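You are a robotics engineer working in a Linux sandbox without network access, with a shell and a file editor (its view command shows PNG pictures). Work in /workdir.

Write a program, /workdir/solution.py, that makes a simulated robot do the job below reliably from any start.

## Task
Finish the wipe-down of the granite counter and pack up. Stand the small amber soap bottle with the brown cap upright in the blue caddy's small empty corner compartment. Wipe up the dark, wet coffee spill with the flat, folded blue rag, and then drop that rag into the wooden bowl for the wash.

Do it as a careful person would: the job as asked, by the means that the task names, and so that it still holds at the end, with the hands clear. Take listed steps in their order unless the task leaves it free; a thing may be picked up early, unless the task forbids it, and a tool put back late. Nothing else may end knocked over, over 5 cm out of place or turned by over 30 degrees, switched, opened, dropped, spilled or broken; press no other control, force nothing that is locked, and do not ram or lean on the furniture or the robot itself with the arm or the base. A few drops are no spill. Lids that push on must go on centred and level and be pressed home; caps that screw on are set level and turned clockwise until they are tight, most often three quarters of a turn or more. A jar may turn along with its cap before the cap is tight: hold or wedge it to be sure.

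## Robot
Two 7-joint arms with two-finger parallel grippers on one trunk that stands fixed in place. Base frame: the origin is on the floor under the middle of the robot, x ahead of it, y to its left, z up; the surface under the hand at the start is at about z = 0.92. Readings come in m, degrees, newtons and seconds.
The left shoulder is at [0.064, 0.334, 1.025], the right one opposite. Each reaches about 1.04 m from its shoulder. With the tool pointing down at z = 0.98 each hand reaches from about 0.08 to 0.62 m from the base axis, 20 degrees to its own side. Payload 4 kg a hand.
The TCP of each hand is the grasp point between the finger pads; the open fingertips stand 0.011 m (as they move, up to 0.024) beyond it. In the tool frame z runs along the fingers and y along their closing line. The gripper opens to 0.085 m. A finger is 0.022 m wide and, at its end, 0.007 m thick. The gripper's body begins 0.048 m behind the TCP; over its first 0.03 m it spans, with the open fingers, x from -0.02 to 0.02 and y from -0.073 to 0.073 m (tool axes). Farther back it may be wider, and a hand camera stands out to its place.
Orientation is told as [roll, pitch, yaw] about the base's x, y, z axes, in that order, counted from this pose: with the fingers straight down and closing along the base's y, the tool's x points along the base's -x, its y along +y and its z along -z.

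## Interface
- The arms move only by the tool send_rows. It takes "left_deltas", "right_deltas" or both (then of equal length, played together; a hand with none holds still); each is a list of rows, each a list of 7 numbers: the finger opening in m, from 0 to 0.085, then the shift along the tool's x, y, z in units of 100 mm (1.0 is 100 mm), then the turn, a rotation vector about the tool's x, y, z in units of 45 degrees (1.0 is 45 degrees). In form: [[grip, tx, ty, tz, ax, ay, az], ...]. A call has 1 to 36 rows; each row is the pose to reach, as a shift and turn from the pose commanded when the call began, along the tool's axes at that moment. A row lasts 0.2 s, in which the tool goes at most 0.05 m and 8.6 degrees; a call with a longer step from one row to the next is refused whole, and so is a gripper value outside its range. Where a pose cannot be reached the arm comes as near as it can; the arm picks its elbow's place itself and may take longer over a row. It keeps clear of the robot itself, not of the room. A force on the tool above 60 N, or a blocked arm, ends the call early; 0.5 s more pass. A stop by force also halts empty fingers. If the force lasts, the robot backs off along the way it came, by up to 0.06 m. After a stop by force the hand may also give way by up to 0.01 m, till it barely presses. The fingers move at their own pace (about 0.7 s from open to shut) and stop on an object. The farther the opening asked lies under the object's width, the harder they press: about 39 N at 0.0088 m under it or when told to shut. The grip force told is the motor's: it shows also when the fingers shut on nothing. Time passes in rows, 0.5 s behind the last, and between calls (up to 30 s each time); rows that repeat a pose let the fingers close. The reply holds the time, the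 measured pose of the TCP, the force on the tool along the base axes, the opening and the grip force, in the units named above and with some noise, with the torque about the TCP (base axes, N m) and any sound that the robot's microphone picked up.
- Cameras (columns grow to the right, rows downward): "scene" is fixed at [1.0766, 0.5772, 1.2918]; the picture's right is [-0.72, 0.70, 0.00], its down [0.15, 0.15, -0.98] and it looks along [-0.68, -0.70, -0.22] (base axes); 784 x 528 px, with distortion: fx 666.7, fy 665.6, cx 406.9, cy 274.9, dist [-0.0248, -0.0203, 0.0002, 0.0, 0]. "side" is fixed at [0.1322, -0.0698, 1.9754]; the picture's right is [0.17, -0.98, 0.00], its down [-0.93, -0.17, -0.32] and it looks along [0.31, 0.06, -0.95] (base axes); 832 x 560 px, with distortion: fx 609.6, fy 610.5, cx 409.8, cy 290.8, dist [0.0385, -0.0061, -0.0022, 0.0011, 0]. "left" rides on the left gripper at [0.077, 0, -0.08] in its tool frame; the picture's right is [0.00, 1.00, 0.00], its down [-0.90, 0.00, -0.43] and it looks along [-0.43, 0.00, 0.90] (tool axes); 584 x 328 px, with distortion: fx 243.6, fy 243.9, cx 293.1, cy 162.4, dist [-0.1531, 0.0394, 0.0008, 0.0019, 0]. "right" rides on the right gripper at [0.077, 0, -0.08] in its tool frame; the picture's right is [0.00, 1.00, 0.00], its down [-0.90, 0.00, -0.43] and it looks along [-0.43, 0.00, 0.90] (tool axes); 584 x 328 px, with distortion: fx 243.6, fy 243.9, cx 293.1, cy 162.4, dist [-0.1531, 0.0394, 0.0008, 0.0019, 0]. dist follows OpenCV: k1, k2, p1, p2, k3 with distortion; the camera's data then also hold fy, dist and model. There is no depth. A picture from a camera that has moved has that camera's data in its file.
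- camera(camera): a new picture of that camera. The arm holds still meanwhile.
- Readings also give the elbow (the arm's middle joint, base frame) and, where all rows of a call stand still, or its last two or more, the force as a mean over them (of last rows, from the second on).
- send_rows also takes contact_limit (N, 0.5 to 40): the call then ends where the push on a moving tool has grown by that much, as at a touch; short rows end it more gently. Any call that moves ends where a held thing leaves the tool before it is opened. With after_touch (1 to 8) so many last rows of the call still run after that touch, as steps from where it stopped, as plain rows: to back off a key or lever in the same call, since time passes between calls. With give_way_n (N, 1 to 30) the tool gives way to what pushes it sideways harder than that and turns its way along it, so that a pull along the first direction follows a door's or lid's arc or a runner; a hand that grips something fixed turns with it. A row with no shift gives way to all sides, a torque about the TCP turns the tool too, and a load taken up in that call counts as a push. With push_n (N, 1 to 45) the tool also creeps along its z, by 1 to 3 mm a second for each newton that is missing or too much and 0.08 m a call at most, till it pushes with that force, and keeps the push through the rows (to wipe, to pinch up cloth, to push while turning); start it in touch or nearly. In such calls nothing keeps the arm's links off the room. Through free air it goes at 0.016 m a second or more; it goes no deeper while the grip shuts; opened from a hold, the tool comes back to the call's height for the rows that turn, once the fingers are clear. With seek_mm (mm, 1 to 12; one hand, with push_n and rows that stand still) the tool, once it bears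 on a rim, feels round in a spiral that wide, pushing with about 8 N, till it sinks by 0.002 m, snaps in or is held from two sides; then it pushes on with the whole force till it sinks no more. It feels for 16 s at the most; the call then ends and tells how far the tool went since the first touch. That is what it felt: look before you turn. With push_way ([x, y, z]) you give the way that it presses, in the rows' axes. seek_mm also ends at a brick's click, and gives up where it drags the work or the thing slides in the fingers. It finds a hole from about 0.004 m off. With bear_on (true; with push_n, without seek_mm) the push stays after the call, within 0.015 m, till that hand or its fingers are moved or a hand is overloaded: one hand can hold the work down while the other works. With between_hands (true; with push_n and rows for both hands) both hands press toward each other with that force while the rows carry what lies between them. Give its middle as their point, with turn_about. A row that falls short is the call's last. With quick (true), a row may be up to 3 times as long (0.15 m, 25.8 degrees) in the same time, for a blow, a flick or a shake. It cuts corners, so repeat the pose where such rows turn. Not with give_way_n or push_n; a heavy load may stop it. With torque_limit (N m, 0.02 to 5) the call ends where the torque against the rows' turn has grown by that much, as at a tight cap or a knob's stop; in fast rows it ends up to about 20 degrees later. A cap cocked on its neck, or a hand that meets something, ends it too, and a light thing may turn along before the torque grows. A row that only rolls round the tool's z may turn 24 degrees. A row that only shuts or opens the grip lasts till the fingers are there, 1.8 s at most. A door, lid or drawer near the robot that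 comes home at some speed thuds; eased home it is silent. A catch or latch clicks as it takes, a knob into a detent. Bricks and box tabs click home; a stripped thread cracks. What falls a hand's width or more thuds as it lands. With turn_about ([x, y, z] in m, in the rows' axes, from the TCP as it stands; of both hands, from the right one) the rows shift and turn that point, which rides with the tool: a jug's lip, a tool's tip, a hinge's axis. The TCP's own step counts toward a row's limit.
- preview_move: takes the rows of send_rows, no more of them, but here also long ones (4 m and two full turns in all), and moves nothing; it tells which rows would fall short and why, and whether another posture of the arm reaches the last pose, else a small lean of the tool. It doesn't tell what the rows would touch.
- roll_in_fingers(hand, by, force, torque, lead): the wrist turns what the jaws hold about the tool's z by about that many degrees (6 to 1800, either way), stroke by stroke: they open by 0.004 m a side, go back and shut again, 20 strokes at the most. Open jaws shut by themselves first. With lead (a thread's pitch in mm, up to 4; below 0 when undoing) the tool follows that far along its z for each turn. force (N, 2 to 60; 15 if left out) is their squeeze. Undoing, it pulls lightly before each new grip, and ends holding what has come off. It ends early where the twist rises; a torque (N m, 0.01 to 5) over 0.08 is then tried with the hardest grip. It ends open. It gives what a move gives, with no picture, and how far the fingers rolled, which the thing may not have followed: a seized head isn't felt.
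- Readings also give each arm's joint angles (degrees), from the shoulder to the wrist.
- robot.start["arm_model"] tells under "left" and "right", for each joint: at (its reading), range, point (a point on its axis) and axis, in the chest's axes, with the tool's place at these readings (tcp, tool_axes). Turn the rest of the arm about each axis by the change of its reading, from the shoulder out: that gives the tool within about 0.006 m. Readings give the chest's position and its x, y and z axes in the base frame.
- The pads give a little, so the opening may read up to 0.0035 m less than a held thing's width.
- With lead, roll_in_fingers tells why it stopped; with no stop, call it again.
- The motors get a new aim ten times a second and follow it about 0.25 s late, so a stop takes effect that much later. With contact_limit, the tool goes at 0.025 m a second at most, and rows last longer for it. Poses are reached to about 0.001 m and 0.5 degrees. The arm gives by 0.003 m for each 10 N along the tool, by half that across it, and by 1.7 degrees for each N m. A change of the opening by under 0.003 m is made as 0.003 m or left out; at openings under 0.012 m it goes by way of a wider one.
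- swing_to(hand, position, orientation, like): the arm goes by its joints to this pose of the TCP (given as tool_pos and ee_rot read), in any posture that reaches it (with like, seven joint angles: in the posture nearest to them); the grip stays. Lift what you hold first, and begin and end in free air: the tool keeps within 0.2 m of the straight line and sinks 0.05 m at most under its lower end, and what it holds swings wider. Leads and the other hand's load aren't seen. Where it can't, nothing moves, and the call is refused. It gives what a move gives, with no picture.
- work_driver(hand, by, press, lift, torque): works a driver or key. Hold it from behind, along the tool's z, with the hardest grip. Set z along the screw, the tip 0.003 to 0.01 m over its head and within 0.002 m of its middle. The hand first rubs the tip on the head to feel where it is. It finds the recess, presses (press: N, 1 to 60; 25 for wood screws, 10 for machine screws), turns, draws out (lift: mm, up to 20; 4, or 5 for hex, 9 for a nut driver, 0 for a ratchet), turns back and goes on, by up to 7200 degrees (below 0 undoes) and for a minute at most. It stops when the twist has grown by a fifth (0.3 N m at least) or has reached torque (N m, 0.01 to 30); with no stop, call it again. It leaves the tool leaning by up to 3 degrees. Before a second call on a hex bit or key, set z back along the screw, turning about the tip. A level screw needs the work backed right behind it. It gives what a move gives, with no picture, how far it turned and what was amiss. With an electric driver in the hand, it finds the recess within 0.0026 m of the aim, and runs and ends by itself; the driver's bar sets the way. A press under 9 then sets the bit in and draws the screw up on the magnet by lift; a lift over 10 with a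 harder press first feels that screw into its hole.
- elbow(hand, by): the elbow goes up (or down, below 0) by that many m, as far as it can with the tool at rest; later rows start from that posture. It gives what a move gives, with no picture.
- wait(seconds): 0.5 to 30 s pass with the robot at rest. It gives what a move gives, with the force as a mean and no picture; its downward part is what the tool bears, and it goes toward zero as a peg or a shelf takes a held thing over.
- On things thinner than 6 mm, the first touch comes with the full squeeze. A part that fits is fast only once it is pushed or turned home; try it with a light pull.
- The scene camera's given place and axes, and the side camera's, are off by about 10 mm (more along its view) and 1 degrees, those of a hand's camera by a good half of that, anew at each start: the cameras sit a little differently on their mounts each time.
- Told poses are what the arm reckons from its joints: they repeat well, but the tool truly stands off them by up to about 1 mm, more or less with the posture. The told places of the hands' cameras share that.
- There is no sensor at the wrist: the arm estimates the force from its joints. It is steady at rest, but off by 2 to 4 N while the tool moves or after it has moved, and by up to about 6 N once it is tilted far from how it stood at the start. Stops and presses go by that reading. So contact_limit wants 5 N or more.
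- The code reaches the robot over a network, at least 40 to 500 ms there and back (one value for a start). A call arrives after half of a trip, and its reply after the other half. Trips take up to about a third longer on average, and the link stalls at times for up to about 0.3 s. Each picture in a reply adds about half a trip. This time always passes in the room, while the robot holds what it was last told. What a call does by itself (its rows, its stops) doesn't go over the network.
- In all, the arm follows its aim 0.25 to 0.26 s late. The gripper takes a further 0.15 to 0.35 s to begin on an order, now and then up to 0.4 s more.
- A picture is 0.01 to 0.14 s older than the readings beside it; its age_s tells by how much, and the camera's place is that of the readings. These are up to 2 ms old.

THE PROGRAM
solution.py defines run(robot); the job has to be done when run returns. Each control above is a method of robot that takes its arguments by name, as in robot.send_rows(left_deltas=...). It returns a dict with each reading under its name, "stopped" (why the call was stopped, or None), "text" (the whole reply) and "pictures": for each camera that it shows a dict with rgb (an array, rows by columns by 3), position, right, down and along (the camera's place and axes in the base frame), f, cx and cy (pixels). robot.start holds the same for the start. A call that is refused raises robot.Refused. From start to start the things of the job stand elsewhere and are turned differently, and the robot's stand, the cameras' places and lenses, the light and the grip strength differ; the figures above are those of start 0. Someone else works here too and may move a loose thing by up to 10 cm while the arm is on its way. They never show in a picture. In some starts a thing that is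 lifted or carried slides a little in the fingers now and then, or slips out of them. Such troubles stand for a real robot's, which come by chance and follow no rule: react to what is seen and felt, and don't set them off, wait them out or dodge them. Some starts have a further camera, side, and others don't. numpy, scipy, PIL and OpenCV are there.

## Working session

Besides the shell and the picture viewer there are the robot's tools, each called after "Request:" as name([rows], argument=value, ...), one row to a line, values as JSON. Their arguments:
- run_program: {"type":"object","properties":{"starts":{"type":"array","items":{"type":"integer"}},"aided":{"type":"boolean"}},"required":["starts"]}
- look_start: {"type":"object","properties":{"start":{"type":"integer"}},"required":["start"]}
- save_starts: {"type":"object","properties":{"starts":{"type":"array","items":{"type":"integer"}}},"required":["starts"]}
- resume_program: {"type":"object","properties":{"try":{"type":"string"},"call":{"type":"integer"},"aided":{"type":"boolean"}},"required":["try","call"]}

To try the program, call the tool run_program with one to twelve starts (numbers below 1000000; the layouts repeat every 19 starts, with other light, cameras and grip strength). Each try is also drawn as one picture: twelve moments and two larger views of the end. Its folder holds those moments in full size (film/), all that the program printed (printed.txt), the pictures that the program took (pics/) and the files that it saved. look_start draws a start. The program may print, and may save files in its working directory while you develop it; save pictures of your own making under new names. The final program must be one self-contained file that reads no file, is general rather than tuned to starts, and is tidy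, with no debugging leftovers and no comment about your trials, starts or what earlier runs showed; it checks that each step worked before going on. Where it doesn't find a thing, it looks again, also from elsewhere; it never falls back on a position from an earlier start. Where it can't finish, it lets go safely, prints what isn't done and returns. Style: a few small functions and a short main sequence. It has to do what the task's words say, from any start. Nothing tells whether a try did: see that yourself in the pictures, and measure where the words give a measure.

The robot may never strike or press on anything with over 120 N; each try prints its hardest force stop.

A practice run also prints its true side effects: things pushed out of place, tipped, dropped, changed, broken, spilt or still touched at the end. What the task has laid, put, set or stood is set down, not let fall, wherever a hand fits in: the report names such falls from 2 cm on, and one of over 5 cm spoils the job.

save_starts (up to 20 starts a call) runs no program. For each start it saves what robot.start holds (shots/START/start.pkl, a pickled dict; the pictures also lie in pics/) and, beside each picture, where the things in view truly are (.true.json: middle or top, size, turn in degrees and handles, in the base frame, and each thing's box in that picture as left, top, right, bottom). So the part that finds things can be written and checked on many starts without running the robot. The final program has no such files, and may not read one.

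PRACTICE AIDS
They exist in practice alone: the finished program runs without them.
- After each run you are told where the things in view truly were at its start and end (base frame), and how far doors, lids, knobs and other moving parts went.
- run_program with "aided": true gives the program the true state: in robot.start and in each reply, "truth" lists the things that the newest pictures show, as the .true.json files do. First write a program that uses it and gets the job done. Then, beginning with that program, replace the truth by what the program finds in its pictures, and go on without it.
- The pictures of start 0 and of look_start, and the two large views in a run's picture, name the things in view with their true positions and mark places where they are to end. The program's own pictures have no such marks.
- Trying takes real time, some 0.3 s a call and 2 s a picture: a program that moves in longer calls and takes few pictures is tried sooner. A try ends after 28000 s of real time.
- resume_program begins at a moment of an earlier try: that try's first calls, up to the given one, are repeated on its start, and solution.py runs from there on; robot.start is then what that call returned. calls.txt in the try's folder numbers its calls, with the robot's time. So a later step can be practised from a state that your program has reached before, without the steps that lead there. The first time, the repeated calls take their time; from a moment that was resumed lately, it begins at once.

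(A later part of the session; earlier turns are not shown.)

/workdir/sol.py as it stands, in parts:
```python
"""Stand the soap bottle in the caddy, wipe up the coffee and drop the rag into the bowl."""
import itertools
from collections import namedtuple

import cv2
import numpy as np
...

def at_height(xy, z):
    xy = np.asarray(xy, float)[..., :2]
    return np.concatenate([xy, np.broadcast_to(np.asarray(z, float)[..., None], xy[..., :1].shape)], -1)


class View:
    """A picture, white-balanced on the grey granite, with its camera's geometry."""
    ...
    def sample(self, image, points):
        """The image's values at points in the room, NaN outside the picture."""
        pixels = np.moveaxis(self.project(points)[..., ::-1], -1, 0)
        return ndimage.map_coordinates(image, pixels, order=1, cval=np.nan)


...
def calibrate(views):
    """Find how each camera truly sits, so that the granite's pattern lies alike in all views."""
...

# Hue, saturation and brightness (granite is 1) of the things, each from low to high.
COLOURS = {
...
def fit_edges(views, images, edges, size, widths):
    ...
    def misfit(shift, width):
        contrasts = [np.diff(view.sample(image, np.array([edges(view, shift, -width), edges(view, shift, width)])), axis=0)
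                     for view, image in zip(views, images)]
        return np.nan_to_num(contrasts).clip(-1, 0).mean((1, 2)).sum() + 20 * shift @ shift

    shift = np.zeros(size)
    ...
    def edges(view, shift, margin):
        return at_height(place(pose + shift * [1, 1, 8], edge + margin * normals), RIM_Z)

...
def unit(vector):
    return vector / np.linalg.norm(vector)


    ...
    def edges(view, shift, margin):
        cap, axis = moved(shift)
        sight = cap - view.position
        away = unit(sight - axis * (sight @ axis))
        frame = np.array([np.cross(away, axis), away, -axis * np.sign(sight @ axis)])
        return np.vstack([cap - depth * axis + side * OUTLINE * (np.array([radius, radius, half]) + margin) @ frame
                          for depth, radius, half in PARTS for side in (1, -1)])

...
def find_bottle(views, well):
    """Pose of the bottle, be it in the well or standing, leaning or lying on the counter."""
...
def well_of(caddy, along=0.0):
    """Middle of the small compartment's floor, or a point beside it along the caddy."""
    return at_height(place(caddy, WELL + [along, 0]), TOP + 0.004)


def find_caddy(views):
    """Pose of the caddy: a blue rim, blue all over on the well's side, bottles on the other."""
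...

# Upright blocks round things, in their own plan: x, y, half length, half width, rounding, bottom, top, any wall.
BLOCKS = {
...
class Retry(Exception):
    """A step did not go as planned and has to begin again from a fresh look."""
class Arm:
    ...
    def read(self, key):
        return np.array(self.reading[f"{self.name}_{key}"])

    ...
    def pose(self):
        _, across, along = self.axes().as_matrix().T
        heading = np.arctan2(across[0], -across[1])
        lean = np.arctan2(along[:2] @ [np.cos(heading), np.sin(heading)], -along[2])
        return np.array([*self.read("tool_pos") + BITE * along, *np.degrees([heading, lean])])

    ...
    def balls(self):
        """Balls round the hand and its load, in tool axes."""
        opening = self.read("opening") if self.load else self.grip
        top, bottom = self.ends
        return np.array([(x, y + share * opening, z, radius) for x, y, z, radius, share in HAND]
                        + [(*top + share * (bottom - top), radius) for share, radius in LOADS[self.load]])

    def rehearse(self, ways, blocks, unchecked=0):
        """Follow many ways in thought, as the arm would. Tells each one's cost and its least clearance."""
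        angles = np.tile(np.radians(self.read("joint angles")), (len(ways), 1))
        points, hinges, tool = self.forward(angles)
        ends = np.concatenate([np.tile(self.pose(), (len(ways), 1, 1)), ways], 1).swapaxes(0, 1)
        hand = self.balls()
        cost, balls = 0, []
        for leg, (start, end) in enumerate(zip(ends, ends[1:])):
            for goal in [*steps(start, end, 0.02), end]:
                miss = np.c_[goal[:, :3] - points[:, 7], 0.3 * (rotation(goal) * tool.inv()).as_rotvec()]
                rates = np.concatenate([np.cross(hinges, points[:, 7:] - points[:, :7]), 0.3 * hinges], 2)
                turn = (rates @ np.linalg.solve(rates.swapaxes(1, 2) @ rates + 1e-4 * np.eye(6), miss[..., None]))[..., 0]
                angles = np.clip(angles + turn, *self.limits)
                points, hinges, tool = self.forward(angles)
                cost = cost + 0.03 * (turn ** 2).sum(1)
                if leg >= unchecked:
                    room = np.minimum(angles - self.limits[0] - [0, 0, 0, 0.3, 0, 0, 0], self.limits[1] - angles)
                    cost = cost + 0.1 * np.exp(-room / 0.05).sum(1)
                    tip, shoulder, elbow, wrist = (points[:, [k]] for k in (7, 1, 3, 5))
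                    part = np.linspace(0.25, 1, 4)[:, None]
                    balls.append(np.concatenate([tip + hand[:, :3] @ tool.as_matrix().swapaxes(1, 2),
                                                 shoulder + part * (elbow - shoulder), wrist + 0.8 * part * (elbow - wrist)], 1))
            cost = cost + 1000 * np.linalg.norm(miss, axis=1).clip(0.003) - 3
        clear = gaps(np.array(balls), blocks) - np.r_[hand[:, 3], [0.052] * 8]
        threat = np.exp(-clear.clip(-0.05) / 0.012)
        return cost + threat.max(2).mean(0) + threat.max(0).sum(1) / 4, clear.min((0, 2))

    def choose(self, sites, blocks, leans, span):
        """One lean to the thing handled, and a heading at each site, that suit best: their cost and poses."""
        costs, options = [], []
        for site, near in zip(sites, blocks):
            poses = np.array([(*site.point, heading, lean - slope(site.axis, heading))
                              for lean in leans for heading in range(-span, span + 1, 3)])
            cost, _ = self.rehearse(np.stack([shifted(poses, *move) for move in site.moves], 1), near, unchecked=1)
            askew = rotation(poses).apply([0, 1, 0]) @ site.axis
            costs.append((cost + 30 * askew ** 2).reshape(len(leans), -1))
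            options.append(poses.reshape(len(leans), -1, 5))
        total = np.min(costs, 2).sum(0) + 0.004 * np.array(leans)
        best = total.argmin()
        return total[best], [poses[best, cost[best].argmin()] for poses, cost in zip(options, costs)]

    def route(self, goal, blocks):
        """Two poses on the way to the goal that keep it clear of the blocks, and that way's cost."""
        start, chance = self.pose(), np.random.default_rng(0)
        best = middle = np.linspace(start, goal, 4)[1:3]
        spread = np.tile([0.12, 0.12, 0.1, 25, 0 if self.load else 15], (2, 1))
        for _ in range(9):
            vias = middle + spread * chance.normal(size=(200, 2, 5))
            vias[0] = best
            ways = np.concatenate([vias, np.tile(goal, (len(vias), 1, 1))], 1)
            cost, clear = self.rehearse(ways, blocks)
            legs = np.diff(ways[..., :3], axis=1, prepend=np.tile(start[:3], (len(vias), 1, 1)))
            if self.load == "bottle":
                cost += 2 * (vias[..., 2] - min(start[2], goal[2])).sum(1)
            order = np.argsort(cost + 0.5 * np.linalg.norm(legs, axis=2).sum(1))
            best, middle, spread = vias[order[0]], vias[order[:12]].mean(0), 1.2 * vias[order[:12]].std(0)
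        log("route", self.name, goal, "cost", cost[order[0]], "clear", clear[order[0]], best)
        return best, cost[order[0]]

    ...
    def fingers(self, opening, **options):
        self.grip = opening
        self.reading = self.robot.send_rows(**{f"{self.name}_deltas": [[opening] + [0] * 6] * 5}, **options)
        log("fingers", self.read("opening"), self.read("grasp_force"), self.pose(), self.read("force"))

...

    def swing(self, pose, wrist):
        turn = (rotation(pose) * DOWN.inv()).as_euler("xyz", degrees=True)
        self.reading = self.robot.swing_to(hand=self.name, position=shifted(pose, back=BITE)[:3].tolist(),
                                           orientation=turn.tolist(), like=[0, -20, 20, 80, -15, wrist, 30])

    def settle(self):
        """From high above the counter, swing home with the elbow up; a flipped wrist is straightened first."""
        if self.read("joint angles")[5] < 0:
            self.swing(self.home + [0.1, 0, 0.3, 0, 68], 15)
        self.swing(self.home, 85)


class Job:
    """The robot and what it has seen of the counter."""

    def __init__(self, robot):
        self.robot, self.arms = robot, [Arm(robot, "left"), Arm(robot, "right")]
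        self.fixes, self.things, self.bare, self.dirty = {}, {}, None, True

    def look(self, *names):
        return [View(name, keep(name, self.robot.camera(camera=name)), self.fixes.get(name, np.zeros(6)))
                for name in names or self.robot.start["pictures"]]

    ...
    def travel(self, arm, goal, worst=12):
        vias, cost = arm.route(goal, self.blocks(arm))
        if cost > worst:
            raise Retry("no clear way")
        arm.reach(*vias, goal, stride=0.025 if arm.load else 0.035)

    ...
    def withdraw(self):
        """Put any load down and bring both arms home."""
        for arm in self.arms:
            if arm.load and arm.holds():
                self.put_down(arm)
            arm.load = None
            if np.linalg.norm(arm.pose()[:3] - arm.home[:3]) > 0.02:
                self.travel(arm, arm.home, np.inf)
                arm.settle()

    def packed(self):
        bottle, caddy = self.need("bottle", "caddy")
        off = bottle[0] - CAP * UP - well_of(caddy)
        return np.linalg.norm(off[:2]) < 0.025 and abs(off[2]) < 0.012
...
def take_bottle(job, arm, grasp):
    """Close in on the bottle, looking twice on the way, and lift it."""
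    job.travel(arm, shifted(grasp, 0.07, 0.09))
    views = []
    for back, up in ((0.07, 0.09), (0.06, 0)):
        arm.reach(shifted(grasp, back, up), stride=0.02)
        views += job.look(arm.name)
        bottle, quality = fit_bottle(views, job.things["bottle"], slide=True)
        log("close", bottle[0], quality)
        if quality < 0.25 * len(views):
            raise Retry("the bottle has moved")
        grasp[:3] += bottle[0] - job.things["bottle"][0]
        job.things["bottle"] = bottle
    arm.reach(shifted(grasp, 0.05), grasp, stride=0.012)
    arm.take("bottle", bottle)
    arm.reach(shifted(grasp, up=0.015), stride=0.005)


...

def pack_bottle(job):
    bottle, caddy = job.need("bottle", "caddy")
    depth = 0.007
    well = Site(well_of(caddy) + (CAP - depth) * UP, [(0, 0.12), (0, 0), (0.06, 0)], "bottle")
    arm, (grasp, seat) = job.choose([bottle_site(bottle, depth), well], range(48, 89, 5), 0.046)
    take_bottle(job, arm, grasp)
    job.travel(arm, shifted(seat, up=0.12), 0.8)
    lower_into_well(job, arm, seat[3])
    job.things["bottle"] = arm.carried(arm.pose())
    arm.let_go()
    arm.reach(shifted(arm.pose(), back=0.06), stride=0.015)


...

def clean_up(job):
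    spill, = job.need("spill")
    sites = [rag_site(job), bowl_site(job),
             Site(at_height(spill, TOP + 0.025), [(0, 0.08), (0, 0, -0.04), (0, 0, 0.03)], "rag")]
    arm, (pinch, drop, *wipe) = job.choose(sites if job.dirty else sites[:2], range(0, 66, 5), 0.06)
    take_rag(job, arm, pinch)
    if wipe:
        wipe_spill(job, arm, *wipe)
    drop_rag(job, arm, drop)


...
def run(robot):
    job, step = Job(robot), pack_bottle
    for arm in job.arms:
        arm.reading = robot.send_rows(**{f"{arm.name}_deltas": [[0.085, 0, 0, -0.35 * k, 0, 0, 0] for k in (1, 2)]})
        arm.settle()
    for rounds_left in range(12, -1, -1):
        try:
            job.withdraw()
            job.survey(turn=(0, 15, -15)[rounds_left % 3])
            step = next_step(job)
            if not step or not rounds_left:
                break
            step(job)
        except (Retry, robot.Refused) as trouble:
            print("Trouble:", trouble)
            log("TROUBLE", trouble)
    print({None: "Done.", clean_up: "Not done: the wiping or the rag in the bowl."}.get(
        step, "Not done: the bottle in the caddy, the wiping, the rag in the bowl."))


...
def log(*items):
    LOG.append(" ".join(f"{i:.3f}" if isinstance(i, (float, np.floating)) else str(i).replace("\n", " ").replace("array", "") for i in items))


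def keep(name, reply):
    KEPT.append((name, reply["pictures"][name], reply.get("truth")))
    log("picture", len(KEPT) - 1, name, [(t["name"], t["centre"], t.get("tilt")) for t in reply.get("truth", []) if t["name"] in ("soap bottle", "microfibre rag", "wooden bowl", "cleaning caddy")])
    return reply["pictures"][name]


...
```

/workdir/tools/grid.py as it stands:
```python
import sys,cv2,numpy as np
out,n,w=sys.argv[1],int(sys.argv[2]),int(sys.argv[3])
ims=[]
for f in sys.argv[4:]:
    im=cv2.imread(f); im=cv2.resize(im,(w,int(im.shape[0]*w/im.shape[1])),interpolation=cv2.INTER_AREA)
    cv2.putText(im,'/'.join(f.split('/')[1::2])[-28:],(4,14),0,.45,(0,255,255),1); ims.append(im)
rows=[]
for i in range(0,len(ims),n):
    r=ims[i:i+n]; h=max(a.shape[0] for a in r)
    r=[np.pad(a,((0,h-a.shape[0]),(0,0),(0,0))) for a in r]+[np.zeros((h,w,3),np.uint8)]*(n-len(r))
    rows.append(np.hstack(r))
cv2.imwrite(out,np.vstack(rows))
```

```bash
cd /workdir; python3 tools/rep.py 17; grep -v '^picture' runs/017_start107/log.txt | cut -c1-170 | sed -n 14,34p; python3 tools/grid.py out/g.png 3 420 $(ls runs/017_start107/film/* | sed -n 4,12p)
```

```text
== 017_start107 Done.
  [(2.66,[[-66,55],[-57,55]]),(1.24,[[39,30],[33,30]])] T80 touch@0.942 grip0.01/22.8 T20 T111 [p13 rag .706,-.208,.948]
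things {'bowl': ([ 0.73 , -0.188]), 'rag': ([ 0.801, -0.122]), 'spill': ([0.947, 0.009]), 'caddy': ([0.622, 0.256, 3.036]), 'spray': ([0.814, 0.198, 5.061]), 'bottle': ([
plans [(2.66, [[-66.0, 55.0], [-57.0, 55.0]]), (1.24, [[39.0, 30.0], [33.0, 30.0]])]
route right [ 0.802 -0.118  1.067 39.    30.   ] cost 0.005 clear 0.080 [[ 0.501 -0.327  1.256 27.71  33.845]  [ 0.642 -0.229  1.17  40.502 26.548]]
sent right [ 0.802 -0.118  1.067 39.    30.   ] -> [ 0.799 -0.117  1.067 39.4   30.   ] F [-0.8 -0.9 -1.6] op 0.06 [ 12.2  48.4   7.1  34.6 -21.4  71.7  32.8] 487.100 Non
find rag [ 0.793 -0.125] 0.936
sent right [ 0.822 -0.096  0.985 39.    30.   ] -> [ 0.822 -0.097  0.985 38.8   30.001] F [ 1.4  0.5 -0.3] op 0.06 [ 13.9  53.1   6.6  39.8 -21.1  61.3  33.7] 488.700 Non
sent right [ 0.822 -0.096  0.92  39.    30.   ] -> [ 0.823 -0.094  0.942 38.9   30.1  ] F [ 0.3  1.5 -0.9] op 0.06 [ 13.7  54.4   5.3  45.1 -21.6  55.   35.7] 491.800 sto
fingers 0.01 22.8 [ 0.824 -0.096  0.941 38.996 30.402] [ 2.7 -0.1  8.3]
sent right [ 0.822 -0.096  1.055 39.    30.   ] -> [ 0.821 -0.095  1.046 38.846 29.502] F [ 1.4  0.9 -1.3] op 0.0096 [ 13.   55.1   6.3  24.4 -19.7  74.8  28.9] 497.400 N
sent right [ 0.822 -0.096  1.055 39.    30.   ] -> [ 0.822 -0.096  1.055 39.201 30.101] F [ 3.  -0.9 -1.3] op 0.0096 [ 12.7  54.9   6.   23.4 -19.8  75.5  29.3] 499.000 N
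route right [ 0.73  -0.188  1.085 33.    30.   ] cost 0.075 clear 0.020 [[ 0.761 -0.138  1.146 20.411 30.067]  [ 0.747 -0.16   1.12  29.315 30.034]]
sent right [ 0.73  -0.188  1.085 33.    30.   ] -> [ 0.73  -0.188  1.085 32.85  29.9  ] F [ 0.4  0.7 -0.2] op 0.0096 [  8.7  32.3   5.6  61.3 -19.2  60.9  33.8] 503.300 N
find bowl [ 0.721 -0.194] 3.056
sent right [ 0.73  -0.188  1.005 33.    30.   ] -> [ 0.731 -0.189  1.005 32.798 30.301] F [ 0.6  0.6 -0.7] op 0.0096 [  8.7  34.3   5.2  72.9 -22.2  47.4  39.2] 506.300 N
fingers 0.07 0.0 [ 0.731 -0.189  1.004 33.098 30.301] [ 0.   1.1 -1.8]
sent right [ 0.73  -0.188  1.085 33.    30.   ] -> [ 0.731 -0.188  1.084 33.05  29.8  ] F [ 0.7 -0.1 -2.4] op 0.07 [  8.9  32.6   6.4  60.8 -19.8  61.4  34.3] 510.100 Non
route right [ 0.365 -0.42   1.335 10.    42.   ] cost 0.002 clear 0.111 [[ 0.618 -0.259  1.159 29.109 25.075]  [ 0.486 -0.346  1.252 22.109 30.998]]
sent right [ 0.365 -0.42   1.335 10.    42.   ] -> [ 0.364 -0.419  1.335  9.968 42.001] F [ 1.9  1.8 -1.4] op 0.07 [ -5.6 -20.5  22.4  80.1 -17.5  85.1  35. ] 516.200 Non
fingers 0.0852 0.1 [  0.364   0.42    1.334 -10.     42.4  ] [-0.8  0.5  2.5]
sent left [  0.42    0.17    1.325 -40.     35.   ] -> [  0.419   0.169   1.324 -40.057  34.6  ] F [-4.   1.2  1.3] op 0.0852 [  3.   -7.2  -6.1  69.8 -17.8  86.8  26.9] 
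sent left [ 0.7    0.17   1.325  5.    50.   ] -> [ 0.701  0.171  1.327  4.923 50.   ] F [-1.5 -0.9  2.6] op 0.0852 [ 19.7  20.   -8.1  49.4  28.3  67.3 -31.7] 524.100 No
```

View /workdir/out/g.png

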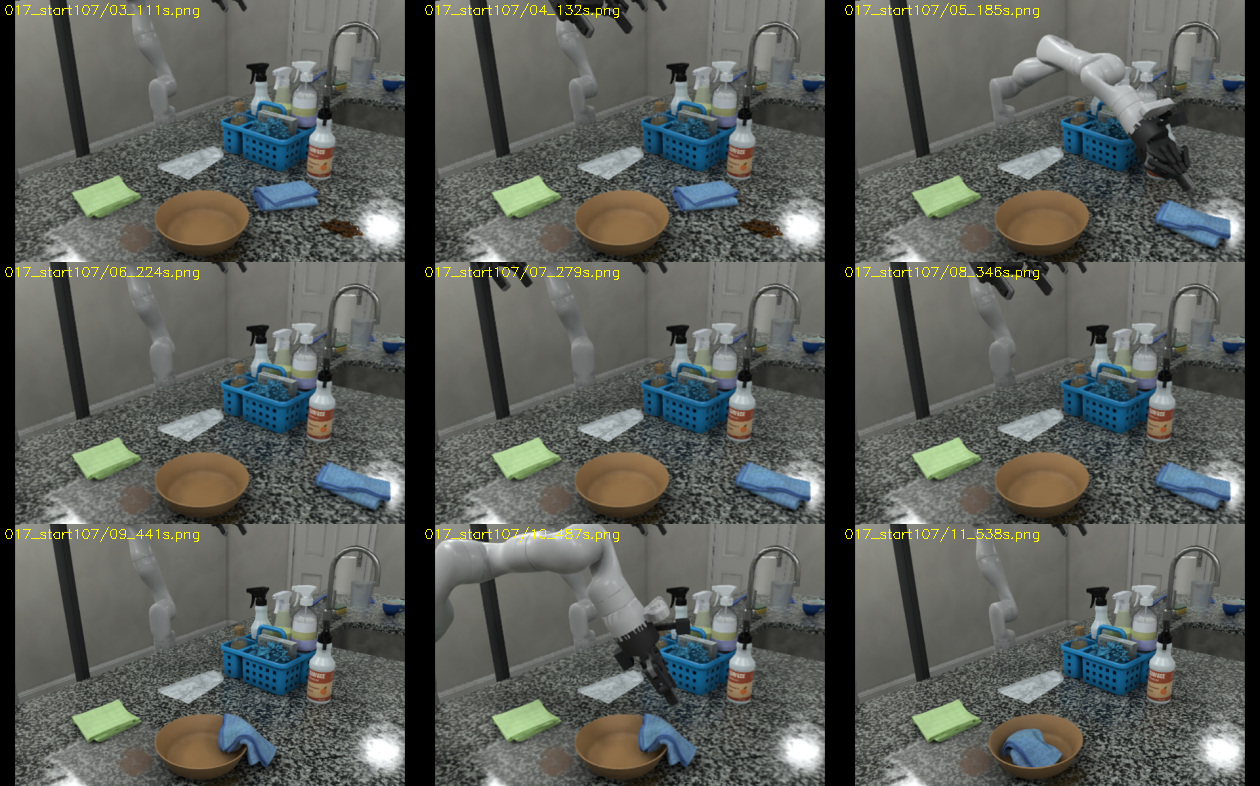

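```bash
cd /workdir; cp sol.py tools/sol_v4.py; (cat sol.py tools/inj.py; echo 'FAULTS = {"no side"}') > solution.py; python3 -c "import solution"
```

```text
(no output)
```

Request:
resume_program(try="010_start21", call=93, aided=true)

```text
start 21: the program ran to its end; ended at 670 s after 186 calls; force stops 0; side effects: none; picture: runs/018_start21/film.png
truly, at the start (base frame, m): soap bottle middle [0.581, 0.073, 0.99], turned -45.0 degrees; small caddy well top [0.534, 0.213, 0.924], turned -6.0 degrees; microfibre rag middle [0.798, 0.034, 0.929], its own corners [[0.805, -0.03, 0.942], [0.736, -0.004, 0.935], [0.734, -0.004, 0.931], [0.807, -0.028, 0.938]], 20% lying open; wooden bowl middle [0.682, -0.22, 0.946], turned -24.0 degrees; window spray nozzle middle [0.496, 0.314, 1.166], turned to -0.0 degrees (shut -90.0, open 0.0); microfibre rag middle [0.453, -0.232, 0.927], its own corners [[0.521, -0.201, 0.933], [0.512, -0.174, 0.929], [0.519, -0.174, 0.923], [0.517, -0.188, 0.935]], 26% lying open; window spray trigger middle [0.511, 0.315, 1.137], turned to -0.0 degrees (shut 0.0, open 17.0); flip lid middle [0.581, 0.073, 1.067], turned to -0.0 degrees (shut 0.0, open 150.0); cap middle [0.581, 0.073, 1.055], turned -45.0 degrees; window spray head middle [0.54, 0.317, 1.061], turned 4.0 degrees; used dryer sheet middle [0.485, 0.061, 0.925], its own corners [[0.453, -0.053, 0.933], [0.544, -0.035, 0.92], [0.506, 0.143, 0.955], [0.525, 0.133, 0.932]], 62% lying open; degreaser spray nozzle middle [0.616, 0.275, 1.166], turned to -90.0 degrees (shut -90.0, open 0.0); degreaser spray trigger middle [0.619, 0.287, 1.139], turned to -0.0 degrees (shut 0.0, open 17.0); window spray bottle middle [0.548, 0.318, 1.032], turned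 4.0 degrees; degreaser spray head middle [0.624, 0.308, 1.058], turned 76.0 degrees; box flap middle [0.656, 0.228, 1.056], turned to -0.0 degrees (shut 0.0, open 170.0)
truly, at the end (base frame, m): soap bottle middle [0.533, 0.202, 0.994], turned 23.0 degrees; small caddy well top [0.534, 0.213, 0.924], turned -6.0 degrees; microfibre rag middle [0.689, -0.223, 0.945], its own corners [[0.667, -0.261, 0.927], [0.617, -0.246, 0.949], [0.617, -0.239, 0.938], [0.674, -0.251, 0.927]], 15% lying open; wooden bowl middle [0.682, -0.22, 0.946], turned -24.0 degrees; window spray nozzle middle [0.496, 0.314, 1.166], turned to -0.0 degrees (shut -90.0, open 0.0); window spray trigger middle [0.511, 0.315, 1.137], turned to -0.0 degrees (shut 0.0, open 17.0); window spray head middle [0.54, 0.317, 1.061], turned 4.0 degrees; degreaser spray nozzle middle [0.616, 0.275, 1.166], turned to -90.0 degrees (shut -90.0, open 0.0); degreaser spray head middle [0.624, 0.308, 1.058], turned 76.0 degrees; degreaser spray trigger middle [0.619, 0.287, 1.139], turned to -0.0 degrees (shut 0.0, open 17.0); refill spray nozzle middle [0.666, 0.294, 1.195], turned to -0.0 degrees (shut -90.0, open 0.0); refill spray trigger middle [0.678, 0.295, 1.167], turned to -0.0 degrees (shut 0.0, open 17.0); flip lid middle [0.533, 0.202, 1.071], turned to -0.0 degrees (shut 0.0, open 150.0); window spray bottle middle [0.548, 0.318, 1.032], turned 4.0 degrees; cap middle [0.533, 0.202, 1.059], turned 23.0 degrees; refill spray head middle [0.701, 0.296, 1.121], turned 4.0 degrees
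truly, parts that move: window spray nozzle turns from -90 (shut) to 0 (open) degrees: -0 at the start, -0 to -0 on the way, -0 at the end; window spray trigger turns from 0 (shut) to 17 (open) degrees: -0 at the start, -0 to -0 on the way, -0 at the end; flip lid turns from 0 (shut) to 150 (open) degrees: -0 at the start, -0 to 0.8 on the way, -0 at the end; degreaser spray nozzle turns from -90 (shut) to 0 (open) degrees: -90 at the start, -90 to -90 on the way, -90 at the end; degreaser spray trigger turns from 0 (shut) to 17 (open) degrees: -0 at the start, -0 to -0 on the way, -0 at the end; box flap turns from 0 (shut) to 170 (open) degrees: -0 at the start, -0 to -0 on the way, -0 at the end; refill spray nozzle turns from -90 (shut) to 0 (open) degrees: -0 at the start, -0 to -0 on the way, -0 at the end; refill spray trigger turns from 0 (shut) to 17 (open) degrees: -0 at the start, -0 to -0 on the way, -0 at the end
Trouble: the bottle is not in the hand
Done.
```

Request:
resume_program(try="010_start40", call=87, aided=true)

```text
start 40: the program ran to its end; ended at 510 s after 158 calls; force stops 0; side effects: none; picture: runs/019_start40/film.png
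truly, at the start (base frame, m): soap bottle middle [0.581, 0.073, 0.99], turned -45.0 degrees; small caddy well top [0.534, 0.213, 0.924], turned -6.0 degrees; microfibre rag middle [0.798, 0.034, 0.929], its own corners [[0.805, -0.03, 0.942], [0.736, -0.004, 0.935], [0.734, -0.004, 0.931], [0.807, -0.028, 0.938]], 20% lying open; wooden bowl middle [0.682, -0.22, 0.946], turned -24.0 degrees; window spray nozzle middle [0.496, 0.314, 1.166], turned to -0.0 degrees (shut -90.0, open 0.0); microfibre rag middle [0.453, -0.232, 0.927], its own corners [[0.521, -0.201, 0.933], [0.512, -0.174, 0.929], [0.519, -0.174, 0.923], [0.517, -0.188, 0.935]], 26% lying open; window spray trigger middle [0.511, 0.315, 1.137], turned to -0.0 degrees (shut 0.0, open 17.0); window spray head middle [0.54, 0.317, 1.061], turned 4.0 degrees; flip lid middle [0.581, 0.073, 1.067], turned to -0.0 degrees (shut 0.0, open 150.0); cap middle [0.581, 0.073, 1.055], turned -45.0 degrees; degreaser spray nozzle middle [0.616, 0.275, 1.166], turned to -90.0 degrees (shut -90.0, open 0.0); degreaser spray trigger middle [0.619, 0.287, 1.139], turned to -0.0 degrees (shut 0.0, open 17.0); used dryer sheet middle [0.485, 0.061, 0.925], its own corners [[0.453, -0.053, 0.933], [0.544, -0.035, 0.92], [0.506, 0.143, 0.955], [0.525, 0.133, 0.932]], 62% lying open; degreaser spray head middle [0.624, 0.308, 1.058], turned 76.0 degrees; window spray bottle middle [0.548, 0.318, 1.032], turned 4.0 degrees; refill spray nozzle middle [0.666, 0.294, 1.195], turned to -0.0 degrees (shut -90.0, open 0.0)
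truly, at the end (base frame, m): soap bottle middle [0.531, 0.216, 0.994], turned -119.0 degrees; small caddy well top [0.534, 0.213, 0.924], turned -6.0 degrees; microfibre rag middle [0.69, -0.219, 0.945], its own corners [[0.67, -0.262, 0.927], [0.618, -0.243, 0.951], [0.619, -0.239, 0.939], [0.678, -0.254, 0.927]], 15% lying open; wooden bowl middle [0.682, -0.22, 0.946], turned -24.0 degrees; window spray nozzle middle [0.496, 0.315, 1.166], turned to -0.0 degrees (shut -90.0, open 0.0); window spray trigger middle [0.511, 0.316, 1.137], turned to -0.0 degrees (shut 0.0, open 17.0); window spray head middle [0.54, 0.318, 1.061], turned 4.0 degrees; degreaser spray nozzle middle [0.616, 0.275, 1.166], turned to -90.0 degrees (shut -90.0, open 0.0); degreaser spray head middle [0.624, 0.308, 1.058], turned 76.0 degrees; degreaser spray trigger middle [0.619, 0.287, 1.139], turned to -0.0 degrees (shut 0.0, open 17.0); refill spray nozzle middle [0.666, 0.294, 1.195], turned to -0.0 degrees (shut -90.0, open 0.0); flip lid middle [0.531, 0.216, 1.071], turned to -0.0 degrees (shut 0.0, open 150.0); refill spray trigger middle [0.678, 0.295, 1.167], turned to -0.0 degrees (shut 0.0, open 17.0); cap middle [0.531, 0.216, 1.059], turned -119.0 degrees; window spray bottle middle [0.548, 0.318, 1.032], turned 4.0 degrees; refill spray head middle [0.701, 0.297, 1.121], turned 4.0 degrees
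truly, parts that move: window spray nozzle turns from -90 (shut) to 0 (open) degrees: -0 at the start, -0 to -0 on the way, -0 at the end; window spray trigger turns from 0 (shut) to 17 (open) degrees: -0 at the start, -0 to -0 on the way, -0 at the end; flip lid turns from 0 (shut) to 150 (open) degrees: -0 at the start, -0 to 0.4 on the way, -0 at the end; degreaser spray nozzle turns from -90 (shut) to 0 (open) degrees: -90 at the start, -90 to -90 on the way, -90 at the end; degreaser spray trigger turns from 0 (shut) to 17 (open) degrees: -0 at the start, -0 to -0 on the way, -0 at the end; refill spray nozzle turns from -90 (shut) to 0 (open) degrees: -0 at the start, -0 to -0 on the way, -0 at the end; refill spray trigger turns from 0 (shut) to 17 (open) degrees: -0 at the start, -0 to -0 on the way, -0 at the end; box flap turns from 0 (shut) to 170 (open) degrees: -0 at the start, -0 to -0 on the way, -0 at the end
Done.
```

```bash
cd /workdir; python3 tools/rep.py 18; python3 tools/rep.py 19
```

```text
== 018_start21 Trouble: the bottle is not in the hand | Done.
  [(1292.35,[[-117,-17],[-15,71]]),(16.32,[[-87,-39],[42,50]])] [(1.35,[[-45,41]]),(1.38,[[-45,41]])] T74 q0.58 q1.18 grip0.0515/19.6 [(0.8,[[-99,40]])] T9 
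  STOP@0.989 stopped in row 7 (left hand): the held thing left the tool; the commanded pose is now the measured one stopped in row 7 (left hand): the held thing left the tool; the commanded pose is now the measured one
  T73 [p9 bottle .633,-.003,.945 tilt91] [(434.08,[[-123,-31],[-39,64]]),(13.92,[[-75,-33],[-63,57]])] [(0.53,[[-36,10]]),(0.58,[[-36,20]])] T60 q0.66 q1.37 grip0.0515/20.0 [(0.67,[[-102,10]])] T28 touch@0.946 T37 [p18 bottle .353,.015,.945 tilt91] [(0.78,[[-102,-20],[-81,71]]),(0.4,[[-102,-34],[108,57]])] T114 q0.61 q1.12 grip0.0515/19.6 [(0.57,[[78,57]])] T26 touch@1.004 T31 [p27 bottle .362,.069,.99] [(0.45,[[-84,48],[3,48]]),(0.4,[[93,48],[36,48]])] T98 q0.49 q0.98 grip0.0341/19.3 T17 [p36 bottle .533,.208,1.11 tilt2] hover(-2,0,-2|1,7)q1.2 touch@1.062 T23 [p39 bottle .533,.202,.994] [(1.16,[[15,55],[-63,55],[-21,55]]),(0.95,[[27,60],[9,60],[12,60]])] T83 touch@0.944 grip0.0148/20.3 before:510 T36 touch@0.95 T46 cells:0 T52 T109 [p56 rag .689,-.223,.945]
== 019_start40 Done.
  [(4.63,[[111,-6],[-21,85]]),(25.1,[[150,-28],[24,64]])] [(4.54,[[111,-6]]),(0.64,[[99,29]])] T94 q0.56 q1.16 grip0.0515/21.5 [(0.7,[[105,29]])] T5 touch@0.944 T31 [p9 bottle .355,-.006,.945 tilt90] [(0.37,[[105,-41],[-108,50]]),(0.66,[[105,-27],[162,64]])] T109 q0.46 q0.98 grip0.0515/22.0 [(0.48,[[57,50]])] T30 touch@1. T26 [p18 bottle .373,.142,.99] [(0.43,[[-75,48],[6,48]]),(0.42,[[93,48],[42,48]])] T98 q0.51 q1.03 grip0.032/21.6 T16 [p27 bottle .535,.218,1.106 tilt4] hover(8,3,-6|1,4)q1.4 touch@1.066 T37 [p30 bottle .531,.216,.994] [(1.62,[[24,65],[-36,65],[-3,65]]),(0.95,[[27,60],[9,60],[18,60]])] T92 touch@0.944 grip0.0148/21.2 before:549 T36 touch@0.949 T44 cells:0 T51 T111 [p47 rag .69,-.219,.945]
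```

View /workdir/runs/018_start21/film.png

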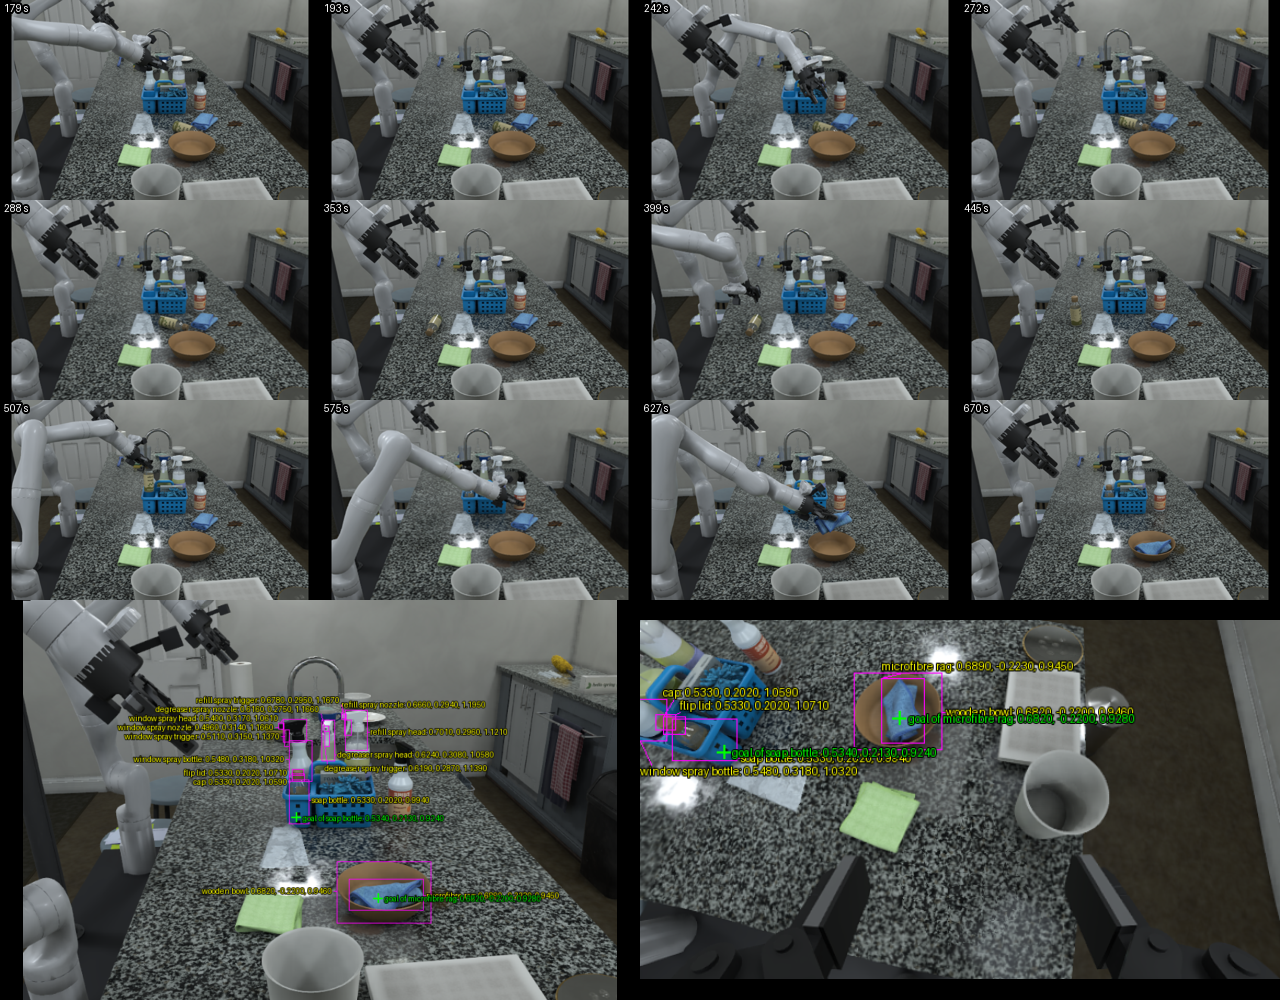

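```bash
cd /workdir; python3 - <<'EOF'
s=open('sol.py').read()
def rep(a,b):
    global s
    assert s.count(a)==1,(a,s.count(a))
    s=s.replace(a,b)
rep('''        if quality < 0.25 * len(views):
            raise Retry("the bottle has moved")
        grasp[:3] += bottle[0] - job.things["bottle"][0]
''','''        shift = bottle[0] - job.things["bottle"][0]
        if quality < 0.25 * len(views) or np.linalg.norm(shift) > 0.02:
            raise Retry("the bottle has moved")
        grasp[:3] += shift
''')
rep('''    return vector / np.linalg.norm(vector)''','''    return vector / (np.linalg.norm(vector) + 1e-9)''')
rep('''    for arm in job.arms:
        arm.reading = robot.send_rows(**{f"{arm.name}_deltas": [[0.085, 0, 0, -0.35 * k, 0, 0, 0] for k in (1, 2)]})
        arm.settle()
''','')
rep('''            if np.linalg.norm(arm.pose()[:3] - arm.home[:3]) > 0.02:
                self.travel(arm, arm.home, np.inf)
                arm.settle()
''','''            if np.linalg.norm(arm.pose()[:3] - arm.home[:3]) > 0.02:
                if self.things:
                    self.travel(arm, arm.home, np.inf)
                else:
                    arm.back_off()
                arm.settle()
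''')
rep('''    def swing(self, pose, wrist):
''','''    def back_off(self):
        """Draw the hand straight back along its fingers."""
        rows = [[self.grip, 0, 0, -way, 0, 0, 0] for way in (0.35, 0.7)]
        self.reading = self.robot.send_rows(**{f"{self.name}_deltas": rows})

    def swing(self, pose, wrist):
''')
rep('''"""Stand the soap bottle in the caddy, wipe up the coffee and drop the rag into the bowl."""''',
'''"""Stand the soap bottle in the caddy, wipe up the coffee and drop the rag into the bowl.

Each round brings the arms home, surveys the counter and does the first step that is still open.
So every step is checked by the next survey, and a slip or a moved thing just leads to another round.
"""''')
rep('''def at_height(xy, z):''','''# ---- Cameras

def at_height(xy, z):''')
rep('''# Hue, saturation and brightness''','''# ---- Finding things

# Hue, saturation and brightness''')
rep('''# Upright blocks round things''','''# ---- Planning and moving

# Upright blocks round things''')
rep('''class Job:
''','''# ---- The job

class Job:
''')
rep('''def pack_bottle(job):
''','''def pack_bottle(job):
    """Carry the bottle by its cap into the caddy's small compartment."""
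''')
rep('''def clean_up(job):
''','''def clean_up(job):
    """Take the rag, wipe the spill if that is still to do, and drop the rag into the bowl."""
''')
open('sol.py','w').write(s)
EOF
cat > tools/final.py <<'EOF'
import re
s=open('/workdir/sol.py').read()
s=s[:s.index('\n\n# DEBUG')]
s=re.sub(r'^ *log\(.*\n','',s,flags=re.M)
s=s.replace('''View(name, keep(name, self.robot.camera(camera=name)), self.fixes.get(name, np.zeros(6)))''','''View(name, self.robot.camera(camera=name)["pictures"][name], self.fixes.get(name, np.zeros(6)))''')
assert 'log(' not in s and 'keep(' not in s and 'truth' not in s
open('/workdir/solution.py','w').write(s)
EOF
python3 tools/final.py; python3 -m pyflakes solution.py 2>&1 | head; python3 -c "import solution"; wc -l solution.py; awk 'length>120{print FILENAME": "FNR": "length}' solution.py; grep -n "clear" solution.py; tail -22 solution.py
```

```text
python3.13: No module named pyflakes
849 solution.py
solution.py: 179: 123
solution.py: 452: 122
solution.py: 462: 129
442:        """Follow many ways in thought, as the arm would. Tells each one's cost and its least clearance."""
464:        clear = gaps(np.array(balls), blocks) - np.r_[hand[:, 3], [0.052] * 8]
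465:        threat = np.exp(-clear.clip(-0.05) / 0.012)
466:        return cost + threat.max(2).mean(0) + threat.max(0).sum(1) / 4, clear.min((0, 2))
483:        """Two poses on the way to the goal that keep it clear of the blocks, and that way's cost."""
491:            cost, clear = self.rehearse(ways, blocks)
594:        """What the arm has to keep clear of."""
604:            raise Retry("no clear way")
615:            raise Retry("no clear grasp")
754:    """The site for a pinch at the rag's middle or, where it hangs over the bowl's rim, clear of the bowl's wall."""

def next_step(job):
    """The step that the counter still calls for, if any."""
    if not job.packed():
        return pack_bottle if axis_of(job.things["bottle"])[2] > 0.7 else stand_up
    return clean_up if job.dirty or not job.binned() else None


def run(robot):
    job, step = Job(robot), pack_bottle
    for rounds_left in range(12, -1, -1):
        try:
            job.withdraw()
            job.survey(turn=(0, 15, -15)[rounds_left % 3])
            step = next_step(job)
            if not step or not rounds_left:
                break
            step(job)
        except (Retry, robot.Refused) as trouble:
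            print("Trouble:", trouble)
    print({None: "Done.", clean_up: "Not done: the wiping or the rag in the bowl."}.get(
        step, "Not done: the bottle in the caddy, the wiping, the rag in the bowl."))
```

```bash
cd /workdir; python3 - <<'EOF'
s=open('sol.py').read()
def rep(a,b):
    global s
    assert s.count(a)==1,(a,s.count(a))
    s=s.replace(a,b)
rep("Tells each one's cost and its least clearance.","Tells each one's cost in strain and risk.")
rep("threat.max(0).sum(1) / 4, clear.min((0, 2))","threat.max(0).sum(1) / 4")
rep("cost, _ = self.rehearse(","cost = self.rehearse(")
rep("cost, clear = self.rehearse(","cost = self.rehearse(")
rep('''"clear", clear[order[0]], best)''','''"clear", 0.0, best)''')
rep('''        contrasts = [np.diff(view.sample(image, np.array([edges(view, shift, -width), edges(view, shift, width)])), axis=0)
                     for view, image in zip(views, images)]
        return np.nan_to_num(contrasts).clip(-1, 0).mean((1, 2)).sum() + 20 * shift @ shift
''','''        sides = [view.sample(image, np.array([edges(view, shift, -width), edges(view, shift, width)]))
                 for view, image in zip(views, images)]
        return np.nan_to_num(np.diff(sides, axis=1)).clip(-1, 0).mean((1, 2)).sum() + 20 * shift @ shift
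''')
rep('''                turn = (rates @ np.linalg.solve(rates.swapaxes(1, 2) @ rates + 1e-4 * np.eye(6), miss[..., None]))[..., 0]
''','''                damped = rates.swapaxes(1, 2) @ rates + 1e-4 * np.eye(6)
                turn = (rates @ np.linalg.solve(damped, miss[..., None]))[..., 0]
''')
rep('''                    balls.append(np.concatenate([tip + hand[:, :3] @ tool.as_matrix().swapaxes(1, 2),
                                                 shoulder + part * (elbow - shoulder), wrist + 0.8 * part * (elbow - wrist)], 1))
''','''                    limbs = [shoulder + part * (elbow - shoulder), wrist + 0.8 * part * (elbow - wrist)]
                    balls.append(np.concatenate([tip + hand[:, :3] @ tool.as_matrix().swapaxes(1, 2), *limbs], 1))
''')
open('sol.py','w').write(s)
EOF
python3 tools/final.py; cp sol.py tools/sol_v5.py; python3 - <<'EOF'
import ast,re,collections,pickle,sys
sys.path.insert(0,'/workdir')
src=open('/workdir/solution.py').read(); t=ast.parse(src)
names=[n.name for n in ast.walk(t) if isinstance(n,(ast.FunctionDef,ast.ClassDef))]+[x.id for n in ast.walk(t) if isinstance(n,ast.Name) and isinstance(n.ctx,ast.Store) for x in [n]]
print('used once:',[n for n in set(names) if len(re.findall(r'\b'+n+r'\b',src))<2])
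import numpy as np, solution as S
start,kept=pickle.load(open('/workdir/runs/016_start107/views.pkl','rb'))
v=[S.View(k[0],k[1]) for k in kept[:8]]
S.calibrate(v); c=S.find_caddy(v); print(c,S.find_bottle(v,S.well_of(c)))
EOF
awk 'length>120' solution.py
```

```text
used once: ['run']
[0.6217396  0.25561413 3.0361917 ] [[0.69744535 0.0672926  1.05834657]
 [0.69744535 0.0672926  0.92034657]]
```

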